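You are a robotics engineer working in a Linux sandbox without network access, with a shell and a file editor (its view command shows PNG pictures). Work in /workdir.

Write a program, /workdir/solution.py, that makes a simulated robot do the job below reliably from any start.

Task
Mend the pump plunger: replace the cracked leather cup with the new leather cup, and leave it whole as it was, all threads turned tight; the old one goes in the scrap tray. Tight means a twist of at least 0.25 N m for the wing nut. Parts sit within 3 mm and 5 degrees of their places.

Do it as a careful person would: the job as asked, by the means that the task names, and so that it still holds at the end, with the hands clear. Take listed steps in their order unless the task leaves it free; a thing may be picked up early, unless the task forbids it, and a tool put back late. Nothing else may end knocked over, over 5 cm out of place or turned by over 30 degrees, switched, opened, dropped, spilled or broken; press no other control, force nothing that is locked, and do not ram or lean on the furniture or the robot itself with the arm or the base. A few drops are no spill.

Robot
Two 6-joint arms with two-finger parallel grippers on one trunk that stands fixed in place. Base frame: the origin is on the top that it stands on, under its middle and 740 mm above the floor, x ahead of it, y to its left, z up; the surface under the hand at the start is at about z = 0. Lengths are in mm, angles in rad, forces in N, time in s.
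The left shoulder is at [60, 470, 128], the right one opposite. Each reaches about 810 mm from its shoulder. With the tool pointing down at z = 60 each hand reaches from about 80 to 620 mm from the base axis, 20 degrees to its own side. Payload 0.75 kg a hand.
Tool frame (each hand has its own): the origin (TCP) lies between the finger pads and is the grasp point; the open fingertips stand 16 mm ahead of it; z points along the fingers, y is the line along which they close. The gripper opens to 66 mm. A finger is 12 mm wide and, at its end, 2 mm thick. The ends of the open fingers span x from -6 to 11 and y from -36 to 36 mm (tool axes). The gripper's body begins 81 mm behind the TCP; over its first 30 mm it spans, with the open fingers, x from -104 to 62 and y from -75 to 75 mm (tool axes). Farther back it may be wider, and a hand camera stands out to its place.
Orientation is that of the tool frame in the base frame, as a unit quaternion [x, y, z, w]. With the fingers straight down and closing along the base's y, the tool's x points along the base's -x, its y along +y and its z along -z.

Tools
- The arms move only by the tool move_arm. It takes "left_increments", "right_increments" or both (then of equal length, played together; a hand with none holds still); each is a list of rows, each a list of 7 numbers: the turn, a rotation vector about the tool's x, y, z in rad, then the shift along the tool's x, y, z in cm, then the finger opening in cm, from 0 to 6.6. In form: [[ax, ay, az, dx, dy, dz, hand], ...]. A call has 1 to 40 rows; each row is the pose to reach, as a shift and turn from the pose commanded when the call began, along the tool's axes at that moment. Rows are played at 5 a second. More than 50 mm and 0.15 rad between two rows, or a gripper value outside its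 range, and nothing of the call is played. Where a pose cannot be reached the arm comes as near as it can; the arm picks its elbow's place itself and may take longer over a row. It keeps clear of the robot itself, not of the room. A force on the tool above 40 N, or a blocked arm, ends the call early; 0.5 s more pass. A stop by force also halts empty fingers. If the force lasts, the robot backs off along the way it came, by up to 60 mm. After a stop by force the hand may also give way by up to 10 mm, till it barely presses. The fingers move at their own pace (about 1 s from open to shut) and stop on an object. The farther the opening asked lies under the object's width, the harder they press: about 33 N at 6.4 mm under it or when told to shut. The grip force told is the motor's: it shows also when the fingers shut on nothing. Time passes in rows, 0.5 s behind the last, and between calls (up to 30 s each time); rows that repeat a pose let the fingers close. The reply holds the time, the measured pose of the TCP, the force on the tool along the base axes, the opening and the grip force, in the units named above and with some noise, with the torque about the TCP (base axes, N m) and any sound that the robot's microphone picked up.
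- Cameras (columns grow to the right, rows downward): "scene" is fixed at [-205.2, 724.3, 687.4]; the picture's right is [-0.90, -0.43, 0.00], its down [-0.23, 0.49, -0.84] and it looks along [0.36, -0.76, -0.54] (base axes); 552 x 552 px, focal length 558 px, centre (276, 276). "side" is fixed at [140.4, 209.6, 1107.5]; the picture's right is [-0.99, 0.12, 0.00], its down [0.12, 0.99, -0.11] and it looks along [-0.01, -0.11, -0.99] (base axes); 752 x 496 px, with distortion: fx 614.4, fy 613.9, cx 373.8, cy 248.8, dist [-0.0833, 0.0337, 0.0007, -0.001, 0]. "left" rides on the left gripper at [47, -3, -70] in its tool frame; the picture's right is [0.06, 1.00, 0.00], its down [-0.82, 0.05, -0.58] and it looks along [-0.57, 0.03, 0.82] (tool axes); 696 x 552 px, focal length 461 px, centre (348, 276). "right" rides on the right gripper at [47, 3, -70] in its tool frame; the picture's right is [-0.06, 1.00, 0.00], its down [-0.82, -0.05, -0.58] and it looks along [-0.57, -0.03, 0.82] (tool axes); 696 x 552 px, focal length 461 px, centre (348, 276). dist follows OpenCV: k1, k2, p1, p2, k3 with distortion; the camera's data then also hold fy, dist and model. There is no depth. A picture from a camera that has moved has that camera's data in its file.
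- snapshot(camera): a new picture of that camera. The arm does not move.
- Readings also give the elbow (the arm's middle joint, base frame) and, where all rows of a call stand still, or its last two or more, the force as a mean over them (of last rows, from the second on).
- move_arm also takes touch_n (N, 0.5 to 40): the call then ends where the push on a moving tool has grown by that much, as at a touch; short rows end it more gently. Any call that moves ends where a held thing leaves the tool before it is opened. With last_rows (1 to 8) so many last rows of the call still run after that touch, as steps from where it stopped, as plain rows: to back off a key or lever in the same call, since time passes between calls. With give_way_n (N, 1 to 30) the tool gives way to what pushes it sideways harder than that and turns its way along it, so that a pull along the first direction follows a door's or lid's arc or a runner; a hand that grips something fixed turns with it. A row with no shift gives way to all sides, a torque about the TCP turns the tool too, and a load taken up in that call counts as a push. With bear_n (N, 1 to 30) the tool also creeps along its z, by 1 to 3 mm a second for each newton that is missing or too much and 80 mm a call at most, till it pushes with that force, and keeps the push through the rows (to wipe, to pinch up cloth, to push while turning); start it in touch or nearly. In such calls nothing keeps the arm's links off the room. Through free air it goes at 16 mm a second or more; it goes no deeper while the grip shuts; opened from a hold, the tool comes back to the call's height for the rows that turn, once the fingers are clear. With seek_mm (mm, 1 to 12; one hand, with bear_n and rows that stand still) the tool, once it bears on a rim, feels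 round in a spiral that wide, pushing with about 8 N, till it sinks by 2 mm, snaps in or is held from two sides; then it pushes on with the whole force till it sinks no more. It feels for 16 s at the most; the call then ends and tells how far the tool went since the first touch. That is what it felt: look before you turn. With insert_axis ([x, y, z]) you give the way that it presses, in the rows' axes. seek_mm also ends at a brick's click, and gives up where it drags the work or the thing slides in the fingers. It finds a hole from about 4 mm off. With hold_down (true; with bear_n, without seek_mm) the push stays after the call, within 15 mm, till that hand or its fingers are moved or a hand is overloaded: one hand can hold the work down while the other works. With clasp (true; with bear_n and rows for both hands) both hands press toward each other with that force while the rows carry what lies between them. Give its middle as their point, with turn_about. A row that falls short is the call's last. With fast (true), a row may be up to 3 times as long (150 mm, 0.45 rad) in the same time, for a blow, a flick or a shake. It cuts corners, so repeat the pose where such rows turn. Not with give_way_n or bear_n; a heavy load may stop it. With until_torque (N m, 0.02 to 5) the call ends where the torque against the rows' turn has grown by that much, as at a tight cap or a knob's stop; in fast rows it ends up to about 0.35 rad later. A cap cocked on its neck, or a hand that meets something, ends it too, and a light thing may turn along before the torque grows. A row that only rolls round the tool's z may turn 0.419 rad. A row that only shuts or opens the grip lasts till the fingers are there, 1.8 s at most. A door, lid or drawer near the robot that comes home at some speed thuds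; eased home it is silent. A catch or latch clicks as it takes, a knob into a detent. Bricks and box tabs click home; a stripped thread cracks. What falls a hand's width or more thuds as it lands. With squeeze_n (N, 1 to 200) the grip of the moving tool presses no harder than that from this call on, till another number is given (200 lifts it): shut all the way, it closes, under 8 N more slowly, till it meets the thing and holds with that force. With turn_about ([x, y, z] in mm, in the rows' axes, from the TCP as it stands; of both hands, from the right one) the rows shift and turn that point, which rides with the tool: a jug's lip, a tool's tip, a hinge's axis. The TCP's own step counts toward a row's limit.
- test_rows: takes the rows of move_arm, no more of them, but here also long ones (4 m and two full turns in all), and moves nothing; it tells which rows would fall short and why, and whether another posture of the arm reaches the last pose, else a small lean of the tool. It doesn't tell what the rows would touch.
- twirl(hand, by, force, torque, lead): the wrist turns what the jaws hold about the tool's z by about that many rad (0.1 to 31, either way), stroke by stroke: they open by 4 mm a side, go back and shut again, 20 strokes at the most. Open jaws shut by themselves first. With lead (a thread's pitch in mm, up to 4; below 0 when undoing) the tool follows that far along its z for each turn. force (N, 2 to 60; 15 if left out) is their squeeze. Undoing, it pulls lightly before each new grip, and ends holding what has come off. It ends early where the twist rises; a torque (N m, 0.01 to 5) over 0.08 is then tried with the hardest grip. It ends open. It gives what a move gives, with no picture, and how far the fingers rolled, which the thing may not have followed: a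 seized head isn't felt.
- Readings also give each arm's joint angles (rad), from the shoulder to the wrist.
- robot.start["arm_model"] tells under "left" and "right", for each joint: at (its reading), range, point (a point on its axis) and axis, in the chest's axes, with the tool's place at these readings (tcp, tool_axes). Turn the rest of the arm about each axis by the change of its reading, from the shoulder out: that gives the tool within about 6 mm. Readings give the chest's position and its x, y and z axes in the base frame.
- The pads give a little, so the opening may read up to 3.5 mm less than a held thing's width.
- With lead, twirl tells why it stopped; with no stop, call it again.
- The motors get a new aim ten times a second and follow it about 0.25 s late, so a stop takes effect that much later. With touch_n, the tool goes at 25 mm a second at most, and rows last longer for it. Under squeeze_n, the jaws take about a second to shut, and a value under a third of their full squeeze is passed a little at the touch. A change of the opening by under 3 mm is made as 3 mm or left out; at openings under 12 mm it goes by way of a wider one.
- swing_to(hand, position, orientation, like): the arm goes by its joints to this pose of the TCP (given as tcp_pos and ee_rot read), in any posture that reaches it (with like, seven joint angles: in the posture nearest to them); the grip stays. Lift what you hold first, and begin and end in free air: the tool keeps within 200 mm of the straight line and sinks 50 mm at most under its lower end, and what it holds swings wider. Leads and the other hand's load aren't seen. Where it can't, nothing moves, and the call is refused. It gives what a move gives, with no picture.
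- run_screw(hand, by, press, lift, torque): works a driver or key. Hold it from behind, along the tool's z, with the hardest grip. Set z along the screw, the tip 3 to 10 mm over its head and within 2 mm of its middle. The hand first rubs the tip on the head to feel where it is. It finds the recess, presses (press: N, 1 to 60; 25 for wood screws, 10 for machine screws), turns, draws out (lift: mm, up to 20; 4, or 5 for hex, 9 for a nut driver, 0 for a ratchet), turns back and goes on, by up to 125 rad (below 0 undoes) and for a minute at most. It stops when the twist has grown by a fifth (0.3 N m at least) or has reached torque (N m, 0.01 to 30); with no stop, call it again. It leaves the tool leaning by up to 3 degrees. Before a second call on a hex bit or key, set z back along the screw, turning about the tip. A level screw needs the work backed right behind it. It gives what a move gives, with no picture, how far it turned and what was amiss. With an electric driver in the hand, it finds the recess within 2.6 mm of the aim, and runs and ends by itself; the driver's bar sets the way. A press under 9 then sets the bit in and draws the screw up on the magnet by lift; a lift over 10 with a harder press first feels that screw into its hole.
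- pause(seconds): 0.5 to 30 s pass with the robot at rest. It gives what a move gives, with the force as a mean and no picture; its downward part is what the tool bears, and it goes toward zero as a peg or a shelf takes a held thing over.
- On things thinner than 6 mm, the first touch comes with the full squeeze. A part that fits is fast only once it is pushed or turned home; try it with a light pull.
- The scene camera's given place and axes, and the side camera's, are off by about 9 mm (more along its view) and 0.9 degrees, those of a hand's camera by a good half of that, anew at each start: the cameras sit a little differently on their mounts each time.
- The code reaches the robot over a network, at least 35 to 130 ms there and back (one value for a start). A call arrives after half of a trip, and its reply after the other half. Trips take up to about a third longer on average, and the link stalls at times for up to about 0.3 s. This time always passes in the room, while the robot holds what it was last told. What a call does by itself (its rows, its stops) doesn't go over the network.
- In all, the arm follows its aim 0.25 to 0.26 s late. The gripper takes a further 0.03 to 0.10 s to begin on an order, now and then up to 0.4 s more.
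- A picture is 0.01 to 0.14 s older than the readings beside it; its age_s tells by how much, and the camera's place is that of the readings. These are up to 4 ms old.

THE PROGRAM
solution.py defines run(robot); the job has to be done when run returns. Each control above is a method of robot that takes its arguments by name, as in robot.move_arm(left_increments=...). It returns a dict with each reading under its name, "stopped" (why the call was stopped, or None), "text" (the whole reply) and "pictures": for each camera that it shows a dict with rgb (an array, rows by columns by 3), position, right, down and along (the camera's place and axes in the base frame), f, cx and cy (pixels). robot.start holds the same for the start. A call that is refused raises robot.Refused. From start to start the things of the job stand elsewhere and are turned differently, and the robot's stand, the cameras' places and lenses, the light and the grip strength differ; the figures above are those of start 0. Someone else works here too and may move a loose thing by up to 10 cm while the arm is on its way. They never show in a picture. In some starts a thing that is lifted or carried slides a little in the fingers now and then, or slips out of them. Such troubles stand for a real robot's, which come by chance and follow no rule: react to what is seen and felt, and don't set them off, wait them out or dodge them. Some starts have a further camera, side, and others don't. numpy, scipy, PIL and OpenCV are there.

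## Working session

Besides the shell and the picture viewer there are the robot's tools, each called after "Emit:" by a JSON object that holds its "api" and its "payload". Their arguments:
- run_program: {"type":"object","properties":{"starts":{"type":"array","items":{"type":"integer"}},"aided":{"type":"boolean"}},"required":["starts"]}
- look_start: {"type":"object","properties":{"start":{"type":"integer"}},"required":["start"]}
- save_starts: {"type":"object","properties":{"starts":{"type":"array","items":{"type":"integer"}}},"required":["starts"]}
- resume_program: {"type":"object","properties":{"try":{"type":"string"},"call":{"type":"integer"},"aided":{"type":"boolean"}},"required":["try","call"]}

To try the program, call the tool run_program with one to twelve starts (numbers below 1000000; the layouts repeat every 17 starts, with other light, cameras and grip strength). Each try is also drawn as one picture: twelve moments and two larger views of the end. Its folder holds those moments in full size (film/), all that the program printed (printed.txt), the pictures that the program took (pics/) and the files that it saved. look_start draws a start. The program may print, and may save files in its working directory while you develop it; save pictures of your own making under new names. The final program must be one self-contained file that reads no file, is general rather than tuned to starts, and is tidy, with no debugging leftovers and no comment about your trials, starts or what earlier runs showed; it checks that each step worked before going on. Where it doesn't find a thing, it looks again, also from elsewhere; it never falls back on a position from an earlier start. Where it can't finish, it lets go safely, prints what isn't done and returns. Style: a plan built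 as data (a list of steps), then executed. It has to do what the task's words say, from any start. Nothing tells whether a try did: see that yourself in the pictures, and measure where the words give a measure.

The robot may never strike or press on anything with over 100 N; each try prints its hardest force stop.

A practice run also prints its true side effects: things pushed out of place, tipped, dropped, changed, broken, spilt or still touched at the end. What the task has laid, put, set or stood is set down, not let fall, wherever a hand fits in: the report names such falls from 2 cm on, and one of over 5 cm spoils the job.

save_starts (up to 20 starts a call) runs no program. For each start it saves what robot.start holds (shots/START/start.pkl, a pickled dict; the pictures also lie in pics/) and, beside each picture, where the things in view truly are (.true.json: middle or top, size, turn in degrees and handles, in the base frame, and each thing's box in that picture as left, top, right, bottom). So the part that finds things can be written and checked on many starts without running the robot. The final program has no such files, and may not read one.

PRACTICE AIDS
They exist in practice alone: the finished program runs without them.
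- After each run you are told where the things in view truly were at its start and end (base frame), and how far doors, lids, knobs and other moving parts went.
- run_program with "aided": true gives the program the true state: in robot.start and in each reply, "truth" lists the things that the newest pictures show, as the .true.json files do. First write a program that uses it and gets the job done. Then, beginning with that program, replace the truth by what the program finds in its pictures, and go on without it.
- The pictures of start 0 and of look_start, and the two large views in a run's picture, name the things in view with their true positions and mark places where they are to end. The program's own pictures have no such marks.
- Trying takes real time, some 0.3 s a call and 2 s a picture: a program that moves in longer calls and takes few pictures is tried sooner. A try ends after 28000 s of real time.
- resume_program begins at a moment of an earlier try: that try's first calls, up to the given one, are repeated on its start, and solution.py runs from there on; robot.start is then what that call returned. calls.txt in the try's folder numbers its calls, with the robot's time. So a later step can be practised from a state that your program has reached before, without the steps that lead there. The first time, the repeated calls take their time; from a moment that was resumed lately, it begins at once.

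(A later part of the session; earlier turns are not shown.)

```bash
cd /workdir; cat src/a_head.py src/d_arm.py
```

```text
"""Mend the pump plunger: swap the cracked leather cup for the new one.

Lengths are in mm, angles in rad, and places in the base frame. A thing's place is the
middle of its underside as it stands upright.
"""
from collections import namedtuple
from functools import cached_property
from itertools import chain, islice

import cv2
import numpy as np
from scipy import ndimage
from scipy.spatial.transform import Rotation

DEG = np.pi / 180
UP = np.array([0.0, 0.0, 1.0])


class Trouble(Exception):
    """A step did not work."""


# ---------------------------------------------------------------- geometry

def turn(vector):
    return cv2.Rodrigues(np.array(vector, float))[0]


def turn_of(R):
    return Rotation.from_matrix(R).as_rotvec()


def wrap(angle, period=2 * np.pi):
    return (angle + period / 2) % period - period / 2


def heading(angle):
    return np.array([np.cos(angle), np.sin(angle), 0.0])


def bearing(vector):
    return np.arctan2(vector[1], vector[0])


def apart(a, b):
    """Distance in the plan view."""
    return np.hypot(a[0] - b[0], a[1] - b[1])


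def at_height(point, z):
    return np.array([point[0], point[1], z], float)


def square_grid(centre, reach, cell):
    span = np.arange(-reach, reach + cell, cell)
    return np.dstack(np.meshgrid(centre[0] + span, centre[1] + span, indexing="ij"))


def robust_fit(residuals, start, sigma, centre=None, scale=1.0, rounds=4):
    """Gauss-Newton with Cauchy weights and a normal prior of spread sigma."""
    x = np.array(start, float)
    sigma = np.asarray(sigma, float)
    centre = x.copy() if centre is None else centre
    for _ in range(rounds):
        r, weight = residuals(x)
        J = np.column_stack([(residuals(x + step * 1e-4)[0] - r) * 1e4 for step in np.diag(sigma)])
        w = weight / (1 + (r / scale) ** 2)
        step = np.linalg.solve(J.T @ (J * w[:, None]) + np.eye(len(x)),
                               J.T @ (w * r) + (x - centre) / sigma)
        x -= step * sigma
    return x


class Pose(namedtuple("Pose", "yaw p lean", defaults=[0.0])):
    """A hand's pose: the bearing of its camera side, its TCP, and how far it leans to that side."""

    def raised(self, by):
        return self._replace(p=self.p + UP * by)

    def at_height(self, z):
        return self._replace(p=at_height(self.p, z))


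class Fit(namedtuple("Fit", "R p share")):
    """A thing's pose, and the share of its outline that a picture bears out."""

    def shifted(self, *by):
        return self._replace(p=self.p + by)

    @property
    def yaw(self):
        return bearing(self.R[:, 0])

    @property
    def tilt(self):
        return np.arccos(np.clip(self.R[2, 2], -1, 1))

    @property
    def fallen(self):
        return self.tilt > 45 * DEG

    @property
    def upside_down(self):
        return self.tilt > 160 * DEG


def upright(p, yaw=0.0, share=0.0):
    return Fit(turn(UP * yaw), np.array(p, float), share)


# ---------------------------------------------------------------- an arm

JOINTS = [0, 1, 3, 4, 5, 6]
# Spread of an arm's unknown errors: joint offsets, sag of shoulder and elbow
# per N m, turn and shift of the camera's mount, shift of the whole arm.
ERROR_SPREAD = np.r_[np.array([1, 1, 1, 2.5, 2.5, 2.5, 0.12, 0.12, 0.35, 0.35, 0.35]) * DEG, 4, 4, 4, 1, 1, 1]
FRICTION = np.array([0.15, 0.65, 0.45, 0.25, 0.25, 0.1]) * DEG
# Balls (x, y, z, radius) in the tool frame that cover the open hand and the way of its fingertips.
HAND = np.array([(2, side * y, z, radius) for side in (-1, 1)
                 for y, z, radius in ((20, 9, 8), (35, 9, 8), (42, -10, 12), (47, -42, 17), (42, -112, 42))]
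                + [(-70, 0, -112, 42), (47, 0, -88, 24), (0, 0, -180, 45)], float)
FULL_STRETCH = 0.985
MOST_ROLL = 2.85
LEAN_RANGE = (-0.65, 0.92)    # a quarter turn in which the hand's body stays off the table
OPEN = 66.0
PRESSING = 10.0               # N of upward force, more than the joints' friction feigns
FINGERTIPS = [(np.array([(x, y, 16.0) for x in (-6, 9) for y in (-35, 35)]), None)]


class Arm:
    """One arm. Its poses are true ones: readings corrected by what its camera has seen."""

    def __init__(self, robot, side):
        self.robot, self.side = robot, side
        start = robot.start
        model = start["arm_model"][side]
        chest = np.array(start["chest position"], float)
        self.zero = np.array(model["at"])[JOINTS]
        self.limits = np.array(model["range"])[JOINTS]
        self.points = np.array(model["point"])[JOINTS] + chest
        self.axes = np.array(model["axis"])[JOINTS]
        self.axes /= np.linalg.norm(self.axes, axis=1)[:, None]
        self.tool = Rotation.from_matrix(np.transpose(model["tool_axes"])).as_matrix(), model["tcp"] + chest
        self.shoulder = self.points[1]
        self.upper, self.fore, self.hand = np.linalg.norm(np.diff([*self.points[[1, 2, 4]], self.tool[1]], axis=0), axis=1)
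        self.inward = -np.sign(self.shoulder[1])
        self.sense = -np.sign(self.axes[5] @ self.tool[0][:, 2])
        self.errors = np.zeros(len(ERROR_SPREAD))
        sign = 1 if side == "left" else -1
        axes = [[0.06 * sign, 0.9982, 0], [-0.8167, 0.0492 * sign, -0.575], [-0.574, 0.0345 * sign, 0.8182]]
        self.mount = Rotation.from_matrix(np.transpose(axes)).as_matrix(), np.array([47.2, -2.87 * sign, -70.2])
        self.read(start)
        self.aim = self.q.copy()
        self.grip = OPEN
        self.lag = np.column_stack([np.zeros(6), FRICTION])
        self.lag_doubt = np.array([np.diag([0.4 * DEG, 0.4 * f]) ** 2 for f in FRICTION])
        self.camera_offsets = []
        self.sightings = []
        self.finger_edges = []
        self.held = self.hold = self.width = self.lost = None
        self.astray = False

    # -- kinematics

    def chain(self, q):
        R, shift, points, axes = np.eye(3), np.zeros(3), [], []
        for axis, point, angle in zip(self.axes, self.points, q - self.zero):
            points.append(R @ point + shift)
            axes.append(R @ axis)
            step = turn(axis * angle)
            shift = R @ (point - step @ point) + shift
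            R = R @ step
        return R @ self.tool[0], R @ self.tool[1] + shift, np.array(points), np.array(axes)

    def jacobian(self, q):
        R, p, points, axes = self.chain(q)
        return R, p, np.vstack([axes.T, np.cross(axes, p - points).T])

    def joints_for(self, R, p, q):
        """Joint angles near q that give this pose by the arm's own model, or None."""
        q = q.copy()
        for _ in range(40):
            R_now, p_now, J = self.jacobian(q)
            step = np.linalg.lstsq(J, np.r_[turn_of(R @ R_now.T), p - p_now], rcond=None)[0]
            q += step * min(1, 0.3 / max(abs(step).max(), 1e-9))
            if abs(step).max() < 1e-6:
                return q
        return None

    def bent(self, q, errors):
        """How far each joint truly stands from its reading."""
        _, _, points, axes = self.chain(q)
        levers = [np.cross(points[4] - points[j], -UP) @ axes[j] for j in (1, 2)]
        loads = np.array(levers) * [0.015, 0.014] - [6.0, 4.3] * np.sign(levers)
        return errors[:6] + np.r_[0, errors[6:8] * loads, 0, 0, 0]

    def tool_pose(self, q, errors):
        R, p = self.chain(q + self.bent(q, errors))[:2]
        return R, p + errors[14:17]

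    def camera_mount(self, errors):
        return turn(errors[8:11]) @ self.mount[0], self.mount[1] + errors[11:14]

    def camera_pose(self, q, errors):
        R, p = self.tool_pose(q, errors)
        R_mount, p_mount = self.camera_mount(errors)
        return R @ R_mount, p + R @ p_mount

    def readings_for(self, R, p, near):
        """The joint readings at which the tool truly has this pose, or None."""
        q = self.joints_for(R, p - self.errors[14:17], near)
        if q is None:
            return None
        q = q - self.bent(q, self.errors)
        return q if np.all((q > self.limits[:, 0] - 0.03) & (q < self.limits[:, 1] + 0.03)) else None

    def stretch(self, p):
        """The share of its length that the arm needs to stand upright at p."""
        return np.linalg.norm(p + UP * self.hand - self.shoulder) / (self.upper + self.fore)

    def strain(self, p):
        """About how many mm a place lies beyond the ring in which the arm moves at ease."""
        return max(600 * (self.stretch(p) - FULL_STRETCH), 200 - apart(p, self.shoulder), 0)

    def roll(self, yaw, p):
        """The wrist's roll; it is zero with the camera toward the shoulder."""
        return wrap(yaw - bearing(self.shoulder - p))

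    def yaw_for(self, roll, p):
        return bearing(self.shoulder - p) + roll

    def orientation(self, yaw, p, lean=0.0):
        """The tool's axes in a pose; beyond its lean, the hand points outward as far as the reach demands."""
        out = p - self.shoulder
        span, longest = np.linalg.norm(out), FULL_STRETCH * (self.upper + self.fore)
        outward = np.arcsin(out[2] / span) + np.arcsin(np.clip(
            (span ** 2 + self.hand ** 2 - longest ** 2) / (2 * self.hand * span), -1, 1))
        down = np.column_stack([heading(yaw), heading(yaw - np.pi / 2), -UP])
        return turn(heading(bearing(out) - np.pi / 2) * max(outward, 0)) @ down @ turn([0, -lean, 0])

    def grasp(self, yaw, lean, point, floor):
        """The pose that has a point between the pads and the fingertips at this height."""
        R = self.orientation(yaw, at_height(point, floor + 16), lean)
        return Pose(yaw, point + R[:, 2] * (floor + lowest(FINGERTIPS, R) - point[2]) / R[2, 2], lean)

    def landing(self, yaw, place, share=1.0):
        """The pose that sets the held part down at a place, with this share of the lean that would right it."""
        axis = self.hold.R[:, 2]
        lean = share * np.clip(np.arctan2(-axis[0], -axis[2]), *LEAN_RANGE) * (abs(axis[1]) < 0.7)
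        R = self.orientation(yaw, place + UP * 16, lean)
        p = place - R @ self.hold.p + UP * lowest(KINDS[self.held].shape, R @ self.hold.R)
        return Pose(yaw, at_height(p, max(p[2], place[2] + lowest(FINGERTIPS, R))), lean)

    def body(self, yaw, p, lean=0.0):
        """Balls that cover the hand, the forearm and the upper arm's outer half."""
        R = self.orientation(yaw, p, lean)
        wrist = p - self.hand * R[:, 2]
        span = np.linalg.norm(wrist - self.shoulder)
        way = (wrist - self.shoulder) / span
        along = (self.upper ** 2 - self.fore ** 2 + span ** 2) / (2 * span)
        across = (UP - way * way[2]) / np.hypot(*way[:2])
        elbow = self.shoulder + way * along + across * np.sqrt(max(self.upper ** 2 - along ** 2, 0))
        links = np.vstack([np.linspace(wrist, elbow, 6), np.linspace(elbow, self.shoulder, 6)[1:3]])
        return np.vstack([np.c_[HAND[:, :3] @ R.T + p, HAND[:, 3]], np.c_[links, np.full(len(links), 42)]])

    @property
    def frame(self):
        return self.tool_pose(self.q, self.errors)

    @property
    def position(self):
        return self.frame[1]

    @property
    def yaw(self):
        return bearing(self.frame[0][:, 1]) + np.pi / 2

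    @property
    def pose(self):
        R, p = self.frame
        return Pose(self.yaw, p, -turn_of(self.orientation(self.yaw, p).T @ R)[1])

    @property
    def askew(self):
        """Whether the held part's axis is out of line with the fingers, or they do not have it by its proper faces."""
        least, most = KINDS[self.held].width
        return self.hold.tilt < np.pi - 5 * DEG or not least < self.width < most

    @property
    def calibrated(self):
        return len(self.sightings) >= 3 and bool(self.finger_edges)

    # -- readings

    def read(self, reply):
        self.reply = reply
        self.opening = reply[self.side + "_opening"]
        self.squeeze = reply[self.side + "_grasp_force"]
        self.force = np.array(reply[self.side + "_ft_force"], float)
        self.moment = np.array(reply[self.side + "_moment"], float)
        self.read_pose = (Rotation.from_quat(reply[self.side + "_ee_rot"]).as_matrix(),
                          np.array(reply[self.side + "_tcp_pos"], float))
        q = np.array(reply[self.side + "_joint angles"])[JOINTS]
        R, p, J = self.jacobian(q)
        noise = np.array([6e-4] * 3 + [0.08] * 3 + [6e-4] * 6)
        gaps = np.r_[turn_of(self.read_pose[0] @ R.T), self.read_pose[1] - p, np.zeros(6)]
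        self.q = q + np.linalg.lstsq(np.vstack([J, np.eye(6)]) / noise[:, None], gaps / noise, rcond=None)[0]

    def look(self):
        """A picture from the hand; it also shows anew how the held part sits in the fingers."""
        view = View(self.robot.snapshot(camera=self.side)["pictures"][self.side])
        R = view.pose[0] @ self.mount[0].T
        p = view.pose[1] - R @ self.mount[1]
        self.camera_offsets.append(p - self.read_pose[1])
        q = self.joints_for(R, p - np.median(self.camera_offsets, 0), self.q)
        self.q = view.q = self.q if q is None else q
        if not self.finger_edges and self.opening > 50:
            self.sight_fingers(view)
        view.pose = self.camera_mount(self.errors)
        for corners in fingers(self.opening):
            root, tip, heel, back = view.project(corners)
            side = 0 if root[0] < tip[0] else view.size[0]
            view.hide([(side, min(root[1], 290)), root, tip, heel, heel + 3 * (back - heel), (side, 2000)])
        if self.held:
            self.sight_hold(view)
        view.pose = self.camera_pose(view.q, self.errors)
        return view

    def sight_hold(self, view):
        shape = squeezed(self.held, self.opening)
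        guesses = [self.hold.shifted(x, 0, z) for x in range(-6, 7) for z in (-3, 0, 3, 6)]
        fit = view.match(shape, guesses, [2, 0.3, 2, 0.01, 0.1, 0.1 * (self.held == NUT)], 1.2, 6)
        self.hold = fit if fit.share > 0.55 else self.hold._replace(share=0.0)
        for points, _ in placed(shape, self.hold.R, self.hold.p):
            view.hide(cv2.convexHull(view.project(points).astype(np.float32)))

    # -- calibration

    def sight_fingers(self, view):
        """Find where the camera sits on the hand from the fingers' outline."""
        points, ways = [], []
        for corners, side in zip(fingers(self.opening), (-1, 1)):
            for a, b, first, last, count in ((1, 0, 0.05, 0.5, 25), (1, 2, 0.2, 0.8, 8), (2, 3, 0.05, 0.8, 25)):
                points += [corners[a] + (corners[b] - corners[a]) * t for t in np.linspace(first, last, count)]
                ways += [(corners[b] - corners[a]) * side * (1 if b == 0 else -1)] * count
        points, ways = np.array(points), np.array(ways)

        def outline(mount):
            pixels = view.lens.project(mount, points)
            along = view.lens.project(mount, points + 0.01 * ways) - pixels
            return pixels, along[:, ::-1] * [1, -1] / np.linalg.norm(along, axis=1)[:, None]

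        signal = cv2.GaussianBlur(view.signals["finger"], (0, 0), 2)
        pixels, normals = outline(self.mount)
        shifts = np.mgrid[-14:14.1:1, -14:14.1:1, -22:22.1:2].reshape(3, -1).T @ self.mount[0].T
        pixels = view.lens.project(self.mount, points[::3] - shifts[:, None])
        inside, outside = (view.sample(signal, pixels + width * normals[::3], np.nan) for width in (-6, 6))
        errors = self.errors.copy()
        errors[11:14] = shifts[np.nansum(np.clip(inside - outside, -0.5, 0.5), 1).argmax()]
        for reach in (12, 6, 3):
            pixels, normals = outline(self.camera_mount(errors))
            pixels, good = view.nearest_edge("finger", pixels, normals, reach)
            good &= view.shows(pixels)
            edges = Edges(points[good], pixels[good], normals[good], None, len(points))
            errors = robust_fit(lambda e: (edges.gaps(view.lens, self.camera_mount(e)), edges.weights),
                                errors, ERROR_SPREAD, np.zeros(len(errors)), reach / 4)
        if np.sum(abs(edges.gaps(view.lens, self.camera_mount(errors))) < 1) > 0.78 * len(points):
            self.finger_edges.append((view.lens, edges))
            self.errors[8:14] = errors[8:14]

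    def calibrate(self, vise, settled):
        """Fit the arm's errors to all sightings of the vise; returns the vise's pose, refined unless settled."""
        count = len(self.errors)

        def residuals(x):
            errors, R, p = x[:count], turn(UP * x[-1]), np.r_[x[count:-1], 0]
            parts = [(edges.gaps(lens, self.camera_mount(errors)), edges.weights) for lens, edges in self.finger_edges]
            parts += [(edges.gaps(lens, self.camera_pose(q, errors), edges.points @ R.T + p), edges.weights)
                      for lens, q, edges in self.sightings]
            return tuple(map(np.concatenate, zip(*parts)))

        x = np.r_[self.errors, vise.p[:2], vise.yaw]
        spread = np.r_[ERROR_SPREAD, np.array([40, 40, 0.3]) * (1e-4 if settled else 1)]
        centre = np.r_[np.zeros(count), x[count:]]
        for scale in (30, 5, 1):
            x = robust_fit(residuals, x, spread, centre, scale, 2)
        self.errors = x[:count]
        return vise if settled else upright(np.r_[x[count:-1], 0], x[-1])

    # -- motion

    def increments(self, rows):
        return {self.side + "_increments": [[float(value) for value in (*row, self.grip / 10)] for row in rows]}

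    def rows_to(self, aims):
        """Rows through these joint angles, their turns running on past a half turn."""
        R0, p0 = self.chain(self.aim)[:2]
        rows, last = [], np.zeros(3)
        for R, p, _, _ in map(self.chain, aims):
            short = turn_of(R0.T @ R)
            last = short * (1 - 2 * np.pi / np.linalg.norm(short)) if short @ last < -1 else short
            rows.append((*last, *(R0.T @ (p - p0) / 10)))
        return rows

    def send(self, rows, **options):
        reply = self.robot.move_arm(**self.increments(rows), **options)
        self.read(reply)
        if reply["stopped"] or "bear_n" in options:
            self.aim = self.q.copy()
            self.lag_doubt[:, 0, 0] += (0.6 * DEG) ** 2
        if self.held and (self.opening < self.width - 6 or "left the tool" in (reply["stopped"] or "")):
            self.lost, self.held = self.held, None
            raise Trouble("the %s left the fingers" % self.lost)
        if "short by" in reply["text"]:
            self.aim, self.astray = self.q + self.lag[:, 0], True
            raise Trouble("the %s arm fell short of its aim" % self.side)
        return reply["stopped"]

    def swing_to_aim(self):
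        """After falling short, make the commanded pose a known one again."""
        R, p = self.chain(self.aim)[:2]
        self.astray = False
        self.read(self.robot.swing_to(hand=self.side, position=p.tolist(), like=np.insert(self.aim, 2, 0).tolist(),
                                      orientation=Rotation.from_matrix(R).as_quat().tolist()))

    def play(self, aims, **options):
        """One call through these commanded joint angles; returns why it was stopped, if it was."""
        rows, self.aim = self.rows_to(aims), np.array(aims[-1])
        return self.send(rows, **options)

    def spin(self, angle, step=0.4, **options):
        """Turn the wrist alone, anticlockwise as seen from above."""
        self.aim = self.aim + np.eye(6)[5] * self.sense * angle
        turns = np.linspace(0, -angle, int(np.ceil(abs(angle) / step)) + 1)[1:]
        return self.send([(0, 0, part, 0, 0, 0) for part in turns], **options)

    def shut(self, force):
        self.grip = 0.0
        self.play([self.aim], squeeze_n=force)

    def open(self):
        """Open the fingers; if they press on something, ease off first so that they do not catch on it."""
        if self.force[2] > PRESSING:
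            self.play([self.q + self.lag[:, 0]])
        self.grip, self.held = OPEN, None
        self.play([self.aim])

    def poses(self, waypoints, step):
        """Poses along straight lines through these, the wrist rolling evenly."""
        poses = [self.pose]
        for goal in waypoints:
            ends = [np.r_[self.roll(yaw, p), lean, p] for yaw, p, lean in (poses[-1], goal)]
            change = ends[1] - ends[0]
            count = int(np.ceil(max(1, np.linalg.norm(change[2:]) / step, np.linalg.norm(change[:2]) / 0.13)))
            poses += [Pose(self.yaw_for(x[0], x[2:]), x[2:], x[1]) for x in np.linspace(*ends, count + 1)[1:]]
        return poses[1:]

    def path(self, waypoints, step):
        """The joint readings along the way through these poses, or None if it leaves the arm's reach."""
        path = [self.q]
        for pose in self.poses(waypoints, step):
            path.append(self.readings_for(self.orientation(*pose), pose.p, path[-1]))
            if path[-1] is None:
                return None
        return path[1:]

    def can_follow(self, waypoints):
        """Whether the robot, asked beforehand, finds the way through these poses in reach."""
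        path = self.path(waypoints, 40)
        if path is None:
            return False
        aims = np.array(path[::-1][::len(path) // 40 + 1][::-1]) + self.lag[:, 0]
        return "short by" not in self.robot.test_rows(**self.increments(self.rows_to(aims)))["text"]

    def move(self, *waypoints, step=30.0, rest=1, free=True):
        """Go through these poses, each joint led by the lag that its friction gives it."""
        path = self.path(waypoints, step)
        if path is None:
            raise Trouble("the %s arm cannot reach %s" % (self.side, np.round(waypoints[-1].p)))
        aims, start, before, way = [self.aim], self.q, self.q, np.zeros(6)
        for q in path:
            moving = abs(q - before) > 0.06 * DEG
            way = np.where(moving, np.sign(q - before), way)
            before = np.where(moving, q, before)
            lead, wanted = self.aim - self.q, self.lag[:, 0] + way * self.lag[:, 1]
            stuck = free & (len(path) == 1) & (way * (lead - wanted) > 0)
            aims += self.rows_between(aims[-1], q + np.where(stuck, lead, wanted))
        aims += [aims[-1]] * rest
        for first in range(1, len(aims), 40):
            stopped = self.play(aims[first:first + 40])
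            if stopped:
                raise Trouble("the %s arm met something (%s)" % (self.side, stopped))
        if free:
            self.learn_lag(np.where(abs(self.q - start) > 0.15 * DEG, way, 0))

    def lower(self, pose, step, slack):
        """Go down to a pose, aiming lower while only friction holds the hand up; tells whether it came this near."""
        for extra in (0, 4, 8):
            self.move(pose.raised(-extra), step=step, free=False)
            if self.position[2] < pose.p[2] + slack or self.force[2] > PRESSING:
                break
        return self.position[2] < pose.p[2] + slack

    def rows_between(self, first, last):
        (R0, p0), (R1, p1) = self.chain(first)[:2], self.chain(last)[:2]
        count = max(1, np.linalg.norm(turn_of(R0.T @ R1)) / 0.143, np.linalg.norm(p1 - p0) / 45)
        return list(np.linspace(first, last, int(np.ceil(count)) + 1)[1:])

    def learn_lag(self, way):
        """Per joint, filter the steady lag and the friction's share of it."""
        for j in np.flatnonzero(way):
            h = np.array([1, way[j]])
            doubt = self.lag_doubt[j] + np.diag([0.06 * DEG, 0.01 * DEG]) ** 2
            gain = doubt @ h / (h @ doubt @ h + (0.15 * DEG) ** 2)
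            self.lag[j] += gain * (self.aim[j] - self.q[j] - h @ self.lag[j])
            self.lag[j, 1] = np.clip(self.lag[j, 1], 0.3 * FRICTION[j], 3 * FRICTION[j])
            self.lag_doubt[j] = doubt - np.outer(gain, h @ doubt)

    def settle(self, pose, level=0.6, height=1.5, tries=6):
        """Correct the resting pose till it is this near."""
        for _ in range(tries):
            if apart(self.position, pose.p) > level or abs(self.position[2] - pose.p[2]) > height:
                self.move(pose, rest=0)
```

```bash
cd /workdir; cat src/f_job.py | head -340
```

```text
# ---------------------------------------------------------------- the job

HUB_FLAT = 22.5 * DEG
TIGHT = 0.45          # N m beyond the wrist's friction: the 0.25 asked for, with a margin
TIGHT_ENOUGH = 0.35
MIDDLE = np.array([200.0, 0.0, 0.0])
LOOKOUTS = [MIDDLE + [x, side * y, 0] for x, y in ((60, 120), (60, 330), (-200, 220)) for side in (1, -1)]


def lies_in(tray, p, margin):
    return np.all(abs((p - tray.p) @ tray.R)[:2] < np.array([72, 57]) - margin)


def slant_width(name):
    """The openings of a hold on a part that may stand at a slant; all are wider than the bare stud."""
    return 13, KINDS[name].width[1] + 3


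def by_wings(name, place, pose):
    """Whether a hand in this pose takes the nut by its wing tips."""
    return name == NUT and abs(np.sin(pose.yaw - place.yaw)) > 0.7


class Job:
    def __init__(self, robot):
        self.robot = robot
        self.arms = [Arm(robot, "left"), Arm(robot, "right")]
        self.space = Space(self.arms)
        self.vise = None
        self.false_vises = []
        self.stack = [OLD_CUP, PLATE, COLLAR, NUT]
        self.places = {}
        self.last_seen = {}
        self.doubts = []
        self.failed_grasps = []
        self.camera_poses = {}

    # -- moving about

    def nearest(self, p):
        return min(self.arms, key=lambda arm: apart(arm.shoulder, p))

    def able(self, p):
        """The arms with reach and room to work at p, the one nearer to the vise first."""
        arms = [arm for arm in self.arms if arm.stretch(p) < FULL_STRETCH - 0.005]
        gaps = {arm: self.space.best_pose(arm, p)[1] for arm in arms or [self.nearest(p)]}
        arms = [arm for arm in gaps if gaps[arm] >= min(0, max(gaps.values()))]
        return sorted(arms, key=lambda arm: apart(arm.shoulder, self.vise.p))

    def travel(self, arm, *goals):
        """Go to the first of these poses to which there is a way."""
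        route = next(filter(None, (self.space.route(arm, goal) for goal in goals)), None)
        if route is None:
            raise Trouble("the %s arm has no way to %s" % (arm.side, np.round(goals[0].p)))
        arm.move(*route)

    def hover(self, arm, ranked, height):
        """Go over the first of these poses that has room and is in reach; returns it."""
        for pose in islice((pose for pose, gap in ranked if gap > -12), 25):
            route = self.space.route(arm, pose.at_height(height), pose)
            if route:
                arm.move(*route)
                return pose
        raise Trouble("there is no room for the %s hand at %s" % (arm.side, np.round(ranked[0][0].p)))

    def rise(self, arm):
        over_rod = self.vise and apart(arm.position, self.vise.p) < 60
        height = OVER_ROD if over_rod else HOVER
        if arm.position[2] < height - 5:
            arm.move(arm.pose.at_height(height), step=8 if arm.held else 20, free=not arm.held)

    def park(self, arm):
        if abs(arm.position[1]) < 285 or arm.position[2] < HIGH - 15:
            home = at_height(arm.shoulder + heading(arm.inward * 45 * DEG) * 240, HIGH)
            self.travel(arm, Pose(arm.yaw_for(0, home), home))

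    def make_way(self, arm):
        for other in self.arms:
            if other is not arm:
                self.park(other)
        return arm

    def use(self, arm):
        """Clear the other arm away, and calibrate this one if that is still to do."""
        self.make_way(arm)
        if self.vise and not arm.calibrated:
            self.calibrate(arm)
        return arm

    def face(self, arm, target, roll, height):
        """Bring the camera to look at a point, steeply and from about this side if there is room."""
        poses, costs = [], []
        for slope in (0.55, 0.8, 1.05):
            for aside in np.arange(-3.0, 3.1, 0.2):
                yaw = arm.yaw_for(roll + aside, target)
                p = at_height(target + heading(yaw) * (slope * (height + 70 - target[2]) - 47), height)
                poses.append(Pose(yaw, p))
                costs.append(10 * abs(aside) + 60 * slope + arm.strain(p) + 1000 * (abs(arm.roll(yaw, p)) > MOST_ROLL))
        room = np.minimum(self.space.clearances(arm, poses), 30).sum(1)
        self.travel(arm, *[poses[i] for i in np.argsort(costs - 3 * room)[:15]])

    # -- finding things

    def fixed_views(self):
        views = {name: View(self.robot.snapshot(camera=name)["pictures"][name])
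                 for name in self.robot.start["pictures"] if name not in ("left", "right")}
        for name, view in views.items():
            if name not in self.camera_poses:
                seen = view.find_vise(self.stack, self.vise.p, [self.vise.yaw], 0.015)
                if seen.share > 0.65:
                    view.anchor(seen, self.vise)
                    self.camera_poses[name] = view.pose
            if name in self.camera_poses:
                view.pose = self.camera_poses[name]
                self.space.carve(view)
            for arm in self.arms:
                view.hide_balls(arm.body(*arm.pose) + [0, 0, 0, 20])
        return list(views.values())

    def scan(self, near):
        """Pictures all round from a hand high over the table near a place."""
        arm, views = self.use(self.nearest(near)), []
        p = self.space.lookout(arm, near)
        for roll in sorted((-2.5, -1.25, 0, 1.25, 2.5), reverse=bool(arm.roll(arm.yaw, arm.position) > 0)):
            self.travel(arm, *[Pose(arm.yaw_for(roll, p), p - UP * drop) for drop in (0, 30, 60)])
            views.append(arm.look())
            if arm.calibrated:
                self.space.carve(views[-1])
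        return views

    def guess_vise(self):
        """Poses of the vise as one picture after another suggests them."""
        pictures = sorted(self.robot.start["pictures"].items(), key=lambda item: item[0] in ("left", "right"))
        for view in chain((View(picture) for _, picture in pictures), chain.from_iterable(map(self.scan, LOOKOUTS))):
            for _, place in view.spot_vise(MIDDLE, 700):
                fit = view.find_vise(self.stack, place, np.arange(0, 360, 15) * DEG, 0.05)
                turned = view.find_vise(self.stack, place, [fit.yaw + np.pi], 0.05)
                fit = max(fit, turned, key=view.handle_share)
                if fit.share > 0.65 and view.handle_share(fit) > 0.05:
                    yield upright(at_height(fit.p, 0), fit.yaw)

    def sight_vise(self, arm):
        """Take a picture, and sharpen the arm's calibration by the vise in it."""
        view, shape = arm.look(), vise_shape(self.stack)
        if len(arm.sightings) < 3:
            fit = view.find_vise(self.stack, self.vise.p, [self.vise.yaw], 0.07)
        else:
            fit = view.match(shape, [self.vise], [3, 3, 3, 0.012, 0.012, 0.012], 4)
        if fit.share > 0.55:
            edges = view.edges(placed(shape, fit.R, fit.p), 2.5)
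            edges.points = (edges.points - fit.p) @ fit.R
            arm.sightings = arm.sightings[:5] + arm.sightings[5:][-3:] + [(view.lens, view.q, edges)]
            self.vise = arm.calibrate(self.vise, settled="vise" in self.space.things)
            view.pose = arm.camera_pose(view.q, arm.errors)
        return view

    def calibrate(self, arm):
        """Look at the vise from three sides; returns the pictures."""
        views = []
        for roll in (0, 1.3, -1.3, 0.6, -0.6):
            if not arm.calibrated:
                self.face(arm, self.vise.p + UP * 30, roll, HIGH)
                views.append(self.sight_vise(arm))
        if not arm.calibrated:
            raise Trouble("the %s hand's camera does not find the vise" % arm.side)
        for view in views:
            view.pose = arm.camera_pose(view.q, arm.errors)
            self.space.carve(view)
        return views

    def level(self, p):
        return TRAY_FLOOR * (TRAY in self.places and lies_in(self.places[TRAY], p, 0))

    def search(self, name, views, near, reach):
        """For each picture, the likely fits of a loose thing."""
        if name == TRAY:
            return [[find_tray(views, near, reach)]]
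        taken = [fit.p for other, fit in self.places.items() if other not in (name, TRAY)]
        return [[fit for fit in view.find(name, at_height(near, self.level(near)), reach)
                 if not self.space.occupied(fit.p) and all(apart(fit.p, p) > 20 for p in taken)] for view in views]

    def doubted(self, fit):
        """A fit counts less for each time that its place was tried in vain."""
        return fit._replace(share=fit.share * 0.8 ** sum(apart(fit.p, p) < 20 for p in self.doubts))

    def accept(self, name, finds, least=0.26):
        """Note the fit that most pictures bear out, if there is one this good."""
        def support(fit):
            return sum(max((other.share for other in fits if apart(fit.p, other.p) < 20), default=0) for fits in finds)

        good = [fit for fit in chain(*finds) if fit.share > least]
        if not good:
            return None
        fit = max(good, key=lambda fit: fit.share + support(fit) / 4)
        if name == OLD_CUP and fit.upside_down:    # scrap may lie either way up
            fit = upright(at_height(fit.p, self.level(fit.p)), share=fit.share)
        self.places[name] = fit
        self.last_seen.setdefault(name, fit.p)
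        self.space.things[name] = tray_prisms(fit) if name == TRAY else [post(fit.p, *KINDS[name].bulk)]
        if name in (TRAY, NEW_CUP):
            self.space.put(name, *self.space.things[name])
        return fit

    def spot(self, name, views, near, reach):
        return self.accept(name, self.search(name, views, near, reach))

    def forget(self, name, near):
        self.places.pop(name, None)
        self.space.things.pop(name, None)
        self.last_seen[name] = at_height(near, 0)

    def locate(self, name):
        """Where a loose thing is; if that is not known, look from ever more places and settle for ever less."""
        def viewpoints():
            yield self.scan(near)
            yield self.fixed_views()
            yield from map(self.scan, sorted(LOOKOUTS, key=lambda p: apart(p, near)))

        if name in self.places:
            return self.places[name]
        near, finds = self.last_seen.get(name, self.vise.p), []
        for views, least in zip(viewpoints(), (0.47, 0.47, 0.4, 0.35, 0.32, 0.3, 0.3, 0.3)):
            finds += [list(map(self.doubted, fits)) for fits in self.search(name, views, MIDDLE, 750)]
            if self.accept(name, finds, least):
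                return self.places[name]
        self.doubts.clear()
        raise Trouble("the %s is nowhere to be seen" % name)

    def look_at_rod(self, arm, roll=0.0):
        """A picture from just over the stud; a held part is kept out of the way."""
        yaw = arm.yaw_for(roll, self.vise.p)
        self.travel(arm, Pose(yaw, at_height(self.vise.p + heading(yaw) * (-24 if arm.held else 10), OVER_ROD)))
        return self.sight_vise(arm)

    def match_nut(self, view):
        guesses = [upright(self.vise.p + UP * z, yaw) for z in (151, 155, 159) for yaw in np.arange(0, 180, 12) * DEG]
        return view.match(KINDS[NUT].shape, guesses, [0.5, 0.5, 3, 0, 0, 0.2], 2.5, 5)

    def sight_nut(self, arm):
        """The nut's pose on the stud."""
        for roll in (np.clip(arm.roll(arm.yaw, arm.position), -0.5, 0.5), 1.3, -1.3):
            fit = self.match_nut(self.look_at_rod(arm, roll))
            if fit.share > 0.5:
                return fit
        raise Trouble("no wing nut shows on the stud")

    def shows_on_rod(self, arm, name):
        """Whether the nut's outline shows on the stud, or a flat part's colour over its seat."""
        kind, view = KINDS[name], self.look_at_rod(arm)
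        if name == NUT:
            return self.match_nut(view).share > 0.5
        face = lathe(*[(radius, kind.seat + kind.bulk[1]) for radius in np.linspace(8, kind.bulk[0] - 2, 4)])
        return view.sample(view.colours[kind.colour], view.project(face + self.vise.p)).mean() > 0.4

    # -- handling parts

    def holder(self, name):
        return next((arm for arm in self.arms if arm.held == name), None)

    def reach_down(self, arm, pose, touching=False):
        """Lower the open fingers round something from exactly above, perhaps till they touch the table."""
        arm.move(pose.raised(28))
        arm.settle(pose.raised(28), height=3)
        if not arm.lower(pose, 8, 6):
            raise Trouble("the fingers came down on something")
        if not touching:
            arm.settle(pose, level=0.8, tries=4)

    def grip(self, arm, name, width):
        arm.shut(KINDS[name].squeeze)
        if not width[0] < arm.opening < width[1]:
            raise Trouble("no proper hold on the %s" % name)

    def lift(self, arm, name, place):
        """Raise the gripped part from its place."""
        R, p = arm.frame
        axes = place.R if name == NUT or place.fallen else turn(UP * arm.yaw)
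        arm.held, arm.width = name, arm.opening
        arm.hold = Fit(R.T @ axes, R.T @ (place.p - p) * [1, 0, 1], 1.0)
        self.stack = [other for other in self.stack if other != name]
        self.forget(name, place.p)
        self.doubts, self.failed_grasps = [], []
        self.rise(arm)

    def grasps(self, arm, name, place):
        """Ranked poses to grip a part: a standing one from above, a fallen one leaning so that it can be righted."""
        if place.fallen:
            top, level = place.R[:, 2], self.level(place.p)
            point = at_height(place.p + top * WING_TIPS, level + 7.5) if name == NUT else place.p + top * 6
            floor = level - 1 if name == NUT else max(level, point[2] - 13)
            turns = [np.pi / 2, -np.pi / 2] if name == NUT else ROLLS[::2]
            ways = [(yaw + np.pi * (side < 0), side, lean) for side in (-1, 1) for lean in (0.65, 0.3, 0.0, -0.3)
                    for yaw in (place.yaw + np.array(turns) if place.upside_down else [bearing(top)])]
            poses = [arm.grasp(yaw, side * lean, point, floor) for yaw, side, lean in ways]
            costs = [16 * side - 120 * lean for _, side, lean in ways]
            if name == NUT:    # by the hub it cannot be righted, but fetched out of a corner
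                poses += [arm.grasp(place.yaw + half, 0.0, place.p + top * 7.5, level + 2.5) for half in (0, np.pi)]
                costs += [40, 40]
        else:
            flats = [place.yaw + angle + half for angle in (-HUB_FLAT, HUB_FLAT, np.pi / 2) for half in (0, np.pi)]
            poses = [arm.grasp(yaw, lean, place.p + UP * 7.5, place.p[2] + 2.5) for lean in (0, -0.25, 0.25, -0.5, 0.5)
                     for yaw in (flats if name == NUT else arm.yaw_for(ROLLS, place.p))]
            costs = [(35 + 20 * abs(pose.lean)) * bool(pose.lean) + 40 * by_wings(name, place, pose) for pose in poses]
        failures = [sum((abs(wrap(pose.yaw - failed.yaw, np.pi)) < 0.5) * (1 + (pose.lean == failed.lean))
                        for failed in self.failed_grasps) for pose in poses]
        return self.space.rank(arm, place.p, poses, costs + 30 * np.array(failures))

    def pick_up(self, name, arms):
        """Take a part from the table, looking again until it lies right under the hand; returns that hand."""
        for _ in range(6):
            place = self.locate(name)
            arm = self.use(min(self.able(at_height(place.p, GRIP_HEIGHT)), key=lambda arm: arm not in arms))
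            self.places.pop(name)
            self.doubts.append(place.p)
            chosen = self.hover(arm, self.grasps(arm, name, place), HOVER)
            view = arm.look()
            seen = self.accept(name, self.search(name, [view], place.p, 120) + [[view.find_again(name, place)]])
            if seen is None:
                self.space.things.pop(name)
                continue
            self.doubts.pop()
            over = [pose for pose, gap in self.grasps(arm, name, seen) if gap > -12 and pose.lean == chosen.lean
                    and apart(pose.p, chosen.p) < 12 and abs(wrap(pose.yaw - chosen.yaw)) < 0.2]
            if over and seen.fallen == place.fallen:
                self.failed_grasps.append(over[0])
                self.reach_down(arm, over[0], touching=seen.fallen)
                width = slant_width(name) if seen.fallen else KINDS[name].width
                self.grip(arm, name, WING_SPAN if by_wings(name, seen, over[0]) else width)
                self.lift(arm, name, seen)
                return arm
        raise Trouble("the %s is not where it seemed to be" % name)

    def set_down(self, arm, place):
        """Put the held part down as upright as the hand can turn it, let go only then, and see it there."""
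        name = arm.held
        self.space.shunned.append(place)
        ways = [(yaw, share) for yaw in arm.yaw_for(ROLLS, place) for share in (1.0, 0.5, 0.0)]
        poses = [arm.landing(yaw, place, share) for yaw, share in ways]
        ranked = self.space.rank(arm, place, poses, np.array([150 * (1 - share) for _, share in ways]))
```

```bash
cd /workdir; cat src/f_job.py | tail -n +341
```

```text
        chosen = self.hover(arm, ranked, place[2] + HOVER)
        arm.look()
        yaw, share = next(way for way, pose in zip(ways, poses) if pose is chosen)
        landed = arm.landing(yaw, place, share)
        arm.move(landed.raised(9), step=10, free=False)
        if arm.position[2] < landed.p[2] + 15:
            arm.move(landed.raised(-4), step=2.5, free=False)
        if arm.position[2] > landed.p[2] + 7:
            raise Trouble("something is in the way under the %s" % name)
        arm.open()
        self.forget(name, place)
        self.rise(arm)
        if abs(landed.lean) > 0.3:
            self.travel(arm, self.space.best_pose(arm, place + UP * HOVER)[0])
        view = arm.look()
        seen = self.spot(name, [view], place, 120)
        if seen is None:
            raise Trouble("the %s does not lie where it was set down" % name)
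        if not seen.upside_down:
            self.space.shunned.pop()
        return view

    def take(self, name, arms=()):
        """Get a part from the rod or the table into a hand, one of these if it can be; returns that hand."""
        if name not in self.stack:
            return self.holder(name) or self.pick_up(name, arms)
        arm = self.use(min(self.able(at_height(self.vise.p, 185)), key=lambda arm: arm not in arms))
        if name == NUT:
            self.unscrew(arm)
        else:
            seat = self.vise.p + UP * KINDS[name].seat
            pose = self.space.best_pose(arm, seat + UP * GRIP_HEIGHT)[0]
            self.look_at_rod(arm, arm.roll(pose.yaw, seat))
            self.reach_down(arm, pose)
            self.grip(arm, name, slant_width(name))
            self.lift(arm, name, upright(seat))
        return arm

    def fetch(self, name, goal):
        """Get a part squarely into a hand that can work at the goal, by way of the table if need be."""
        for _ in range(4):
            bringers = self.able(goal)
            arm = self.take(name, bringers)
            if arm in bringers and not arm.askew:
                return arm
            self.set_down(arm, self.space.parking([arm] if arm in bringers else self.arms, goal))
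        raise Trouble("the %s cannot be brought squarely to its place" % name)

    def put_on_stud(self, arm, roll, depth):
        """Lower the held part until its bore's mouth is this far below the stud's end."""
        name = arm.held
        yaw = arm.yaw_for(roll, self.vise.p)

        def mouth_at(z):
            mouth = arm.hold.p + arm.hold.R[:, 2] * KINDS[name].mouth
            return Pose(yaw, self.vise.p + UP * z - arm.orientation(yaw, self.vise.p + UP * 185) @ mouth)

        def entered():
            return arm.position[2] < mouth_at(STUD_TOP - depth / 2).p[2]

        self.look_at_rod(arm, roll)
        if arm.askew or not arm.hold.share or abs(arm.hold.p[0]) > 8:
            self.set_down(arm, self.space.parking([arm], self.vise.p))
            raise Trouble("the %s sat askew in the fingers" % name)
        arm.move(mouth_at(STUD_TOP + 9))
        arm.settle(mouth_at(STUD_TOP + 5), level=0.4, tries=8)
        arm.move(mouth_at(STUD_TOP - max(depth, 7)), step=2, free=False)
        if not entered():
            arm.play([arm.aim] * 5, bear_n=8, seek_mm=4)
        if not entered():
            raise Trouble("the %s did not go on to the stud" % name)

    # -- turning the nut

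    def reach_for_hub(self, arm, nut, way):
        """Put the fingers round the hub, placed for half turns this way; returns the hand's yaw."""
        for side in (-way, way):
            middle = wrap(arm.roll(nut.yaw + side * HUB_FLAT, nut.p) + way * np.pi / 2, np.pi)
            if abs(middle) < 1.2:
                break
        yaw = arm.yaw_for(middle - way * np.pi / 2, nut.p)
        arm.move(Pose(yaw, at_height(self.vise.p, OVER_ROD)))
        self.reach_down(arm, self.hub(yaw, nut.p[2]))
        return yaw

    def hub(self, yaw, height):
        return Pose(yaw, self.vise.p + UP * (height + GRIP_HEIGHT + 1.5))

    def regrip(self, arm, yaw, height):
        arm.open()
        arm.spin(arm.roll(yaw, self.vise.p) - arm.roll(arm.yaw, self.vise.p))
        arm.settle(self.hub(yaw, height), level=1.5, height=2.2, tries=3)

    def thread_holds(self, arm):
        """Pull lightly on the gripped nut; if it stays, or the fingers slide up its taper, ease off again."""
        aim, start, width = arm.aim.copy(), arm.position, arm.opening
        arm.move(Pose(arm.yaw, start + UP * 8), step=3, free=False)
        if arm.position[2] > start[2] + 3 and arm.opening > width - 0.5 and arm.force[2] > -12:
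            return False
        arm.play([aim])
        return True

    def unscrew(self, arm):
        nut = self.sight_nut(arm)
        yaw, height = self.reach_for_hub(arm, nut, 1), nut.p[2]
        for _ in range(int((THREAD_TOP - height) * 2 / PITCH) + 6):
            self.grip(arm, NUT, KINDS[NUT].width)
            if arm.spin(np.pi):
                raise Trouble("the wing nut does not turn")
            height = min(height + PITCH / 2, THREAD_TOP)
            if height > THREAD_TOP - 1.2 and not self.thread_holds(arm):
                return self.lift(arm, NUT, upright(arm.position - UP * (GRIP_HEIGHT + 1.5), nut.yaw))
            self.regrip(arm, yaw, height)
        raise Trouble("the wing nut has not come off")

    # -- the steps

    def survey(self):
        """Find the vise, calibrate the nearer arm on it, and map the table."""
        self.vise = None
        self.camera_poses.clear()
        self.space = Space(self.arms)
        guess = next((fit for fit in self.guess_vise() if sum(apart(fit.p, p) < 30 for p in self.false_vises) < 2), None)
        if guess is None:
            raise Trouble("the vise is nowhere to be seen")
        arm = self.make_way(self.nearest(guess.p))
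        self.vise, arm.sightings = guess, []
        self.false_vises.append(guess.p)
        views = self.calibrate(arm)
        vise = self.vise
        self.space.put("vise", *vise_prisms(vise))
        self.space.put("rod", post(vise.p, 30, 188))
        views += self.fixed_views()
        for name in (NEW_CUP, TRAY):
            self.accept(name, self.search(name, views, MIDDLE, 750), 0.4)
        for roll in (-1.0, 1.0):
            self.face(arm, vise.p + UP * 110, roll, 230)
            self.space.carve(self.sight_vise(arm))

    def lay_aside(self, name):
        arm = self.take(name)
        self.set_down(arm, self.space.parking([arm], self.vise.p))

    def scrap(self):
        tray = self.locate(TRAY)
        if len(self.doubts + self.failed_grasps) > 2 and lies_in(tray, self.locate(OLD_CUP).p, 25):
            print("The cracked cup lies in the tray where the hand does not fit in.")
            return
        arm = self.fetch(OLD_CUP, tray.p + UP * (TRAY_FLOOR + GRIP_HEIGHT))
        self.travel(arm, self.space.best_pose(arm, tray.p + UP * (TRAY_FLOOR + GRIP_HEIGHT))[0].at_height(HOVER + 30))
        seen = self.spot(TRAY, [arm.look()] + self.fixed_views(), tray.p, 130)
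        if seen is None:
            self.set_down(arm, self.space.parking([arm], tray.p))
            self.forget(TRAY, tray.p)
        if seen is None or apart(seen.p, tray.p) > 15:
            raise Trouble("the scrap tray is no longer where it was")
        view = self.set_down(arm, seen.p + UP * TRAY_FLOOR)
        tray = self.spot(TRAY, [view], seen.p, 130)
        if tray is None or not lies_in(tray, self.places[OLD_CUP].p, 30):
            raise Trouble("the cracked cup does not lie in the tray")

    def fit(self, name):
        """Slide a part down the rod to its seat; one that fell on to the rod is taken up again first."""
        seat = self.vise.p + UP * KINDS[name].seat
        arm = self.fetch(name, at_height(seat, 185))
        yaw = self.space.best_pose(arm, seat + UP * GRIP_HEIGHT)[0].yaw
        self.put_on_stud(arm, arm.roll(yaw, seat), 10)
        seated = Pose(yaw, seat - arm.orientation(yaw, seat + UP * GRIP_HEIGHT) @ arm.hold.p)
        if not arm.lower(seated.raised(-4), 5, 8):
            raise Trouble("the %s sticks on the rod" % name)
        arm.open()
        self.rise(arm)
        self.stack.append(name)
        if not self.shows_on_rod(arm, name):
            self.stack.remove(name)
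            self.forget(name, self.vise.p)
            raise Trouble("the %s does not show on the rod" % name)

    def start_nut(self):
        if NUT in self.stack:
            return
        arm = self.fetch(NUT, at_height(self.vise.p, 185))
        self.put_on_stud(arm, np.pi / 2, STUD_TOP - THREAD_TOP)
        if arm.spin(-np.pi, step=0.25, until_torque=0.2):
            arm.spin(np.pi / 2 - arm.roll(arm.yaw, arm.position))
            raise Trouble("the wing nut binds at the start of the thread")
        if not self.thread_holds(arm):
            raise Trouble("the wing nut has not taken the thread")
        arm.open()
        self.rise(arm)
        self.stack.append(NUT)

    def run_down(self):
        self.start_nut()
        arm, seat = self.use(self.nearest(self.vise.p)), KINDS[NUT].seat
        nut = self.sight_nut(arm)
        yaw, height = self.reach_for_hub(arm, nut, -1), nut.p[2]
        for _ in range(int((height - seat) * 2 / PITCH) + 4):
            self.grip(arm, NUT, KINDS[NUT].width)
            if arm.spin(-np.pi, step=0.4 if height > seat + 2.5 else 0.15, until_torque=0.2):
                break
            height = max(height - PITCH / 2, seat)
            self.regrip(arm, yaw, height)
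        arm.open()
        self.rise(arm)
        height = self.sight_nut(arm).p[2]
        if height > seat + 1.7:
            if height > nut.p[2] - 1:
                self.unscrew(arm)
            raise Trouble("the wing nut has not come down on the collar")

    def tighten(self):
        """Grip the nut by its wing tips and raise the twist in small steps."""
        arm = self.use(self.nearest(self.vise.p))
        nut = self.sight_nut(arm)
        yaw = arm.yaw_for(0.4 + wrap(arm.roll(nut.yaw + np.pi / 2, nut.p) - 0.4, np.pi), nut.p)
        arm.move(Pose(yaw + 0.1, at_height(self.vise.p, OVER_ROD)))
        frictions = []
        for _ in range(3):
            arm.spin(-0.1 / 3)
            frictions.append(arm.moment[2])
        friction = max(np.mean(frictions), 0)
        self.reach_down(arm, Pose(yaw, self.vise.p + UP * (KINDS[NUT].seat + 26)))
        self.grip(arm, NUT, WING_SPAN)
        twist = most = 0.0
        for _ in range(40):
            arm.spin(-np.clip((TIGHT - twist) / 11, 0.012, 0.04))
            if arm.opening < WING_SPAN[0]:
                raise Trouble("the fingers slid off the wing tips")
            twist = arm.moment[2] - friction
            most = max(most, twist)
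            if twist >= TIGHT or twist < most - 0.15:
                break
        arm.open()
        self.rise(arm)
        if most < TIGHT_ENOUGH:
            raise Trouble("the twist reached only %.2f N m" % most)
        print("The wing nut is tightened with %.2f N m." % most)

    def withdraw(self):
        for arm in self.arms:
            self.park(arm)

    # -- after a step has gone wrong

    def recover(self):
        """Get the hands into free air, and see whether a lost part has stayed on the rod."""
        for arm in self.arms:
            if not arm.held and arm.grip < OPEN:
                arm.open()
            self.rise(arm)
            if arm.astray:
                arm.swing_to_aim()
            if arm.lost:
                name, arm.lost = arm.lost, None
                self.forget(name, arm.position)
                if apart(arm.position, self.vise.p) < 160 and self.shows_on_rod(arm, name):
                    self.stack.append(name)

    def let_go(self):
        for arm in self.arms:
            if arm.held:
                self.set_down(arm, self.space.parking([arm], arm.position))


PLAN = [
    ("find the vise", Job.survey),
    ("find the new cup", Job.locate, NEW_CUP),
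    ("find the scrap tray", Job.locate, TRAY),
    ("unscrew the wing nut", Job.take, NUT),
    ("lay the wing nut aside", Job.lay_aside, NUT),
    ("lay the collar aside", Job.lay_aside, COLLAR),
    ("lay the follower plate aside", Job.lay_aside, PLATE),
    ("put the cracked cup in the scrap tray", Job.scrap),
    ("fit the new cup", Job.fit, NEW_CUP),
    ("fit the follower plate", Job.fit, PLATE),
    ("fit the collar", Job.fit, COLLAR),
    ("start the wing nut on its thread", Job.start_nut),
    ("run the wing nut down", Job.run_down),
    ("tighten the wing nut", Job.tighten),
    ("draw the hands back", Job.withdraw),
]
WAY_OUT = [
    ("get the hands free", Job.recover),
    ("set down what is held", Job.let_go),
    ("draw the hands back", Job.withdraw),
]


def perform(job, step, attempts):
    """Do one step, recovering between attempts; tells whether it worked."""
    what, action, *arguments = step
    for attempt in range(attempts):
        try:
            if attempt:
                job.recover()
            action(job, *arguments)
            return True
        except (Trouble, job.robot.Refused) as trouble:
            print("Trying to %s: %s." % (what, trouble))
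    return False


def run(robot):
    job = Job(robot)
    for index, step in enumerate(PLAN):
        if not perform(job, step, 10):
            for way_out in WAY_OUT:
                perform(job, way_out, 2)
            print("Not done: %s." % "; ".join(what for what, *_ in PLAN[index:]))
            return
    print("The plunger is mended.")
```

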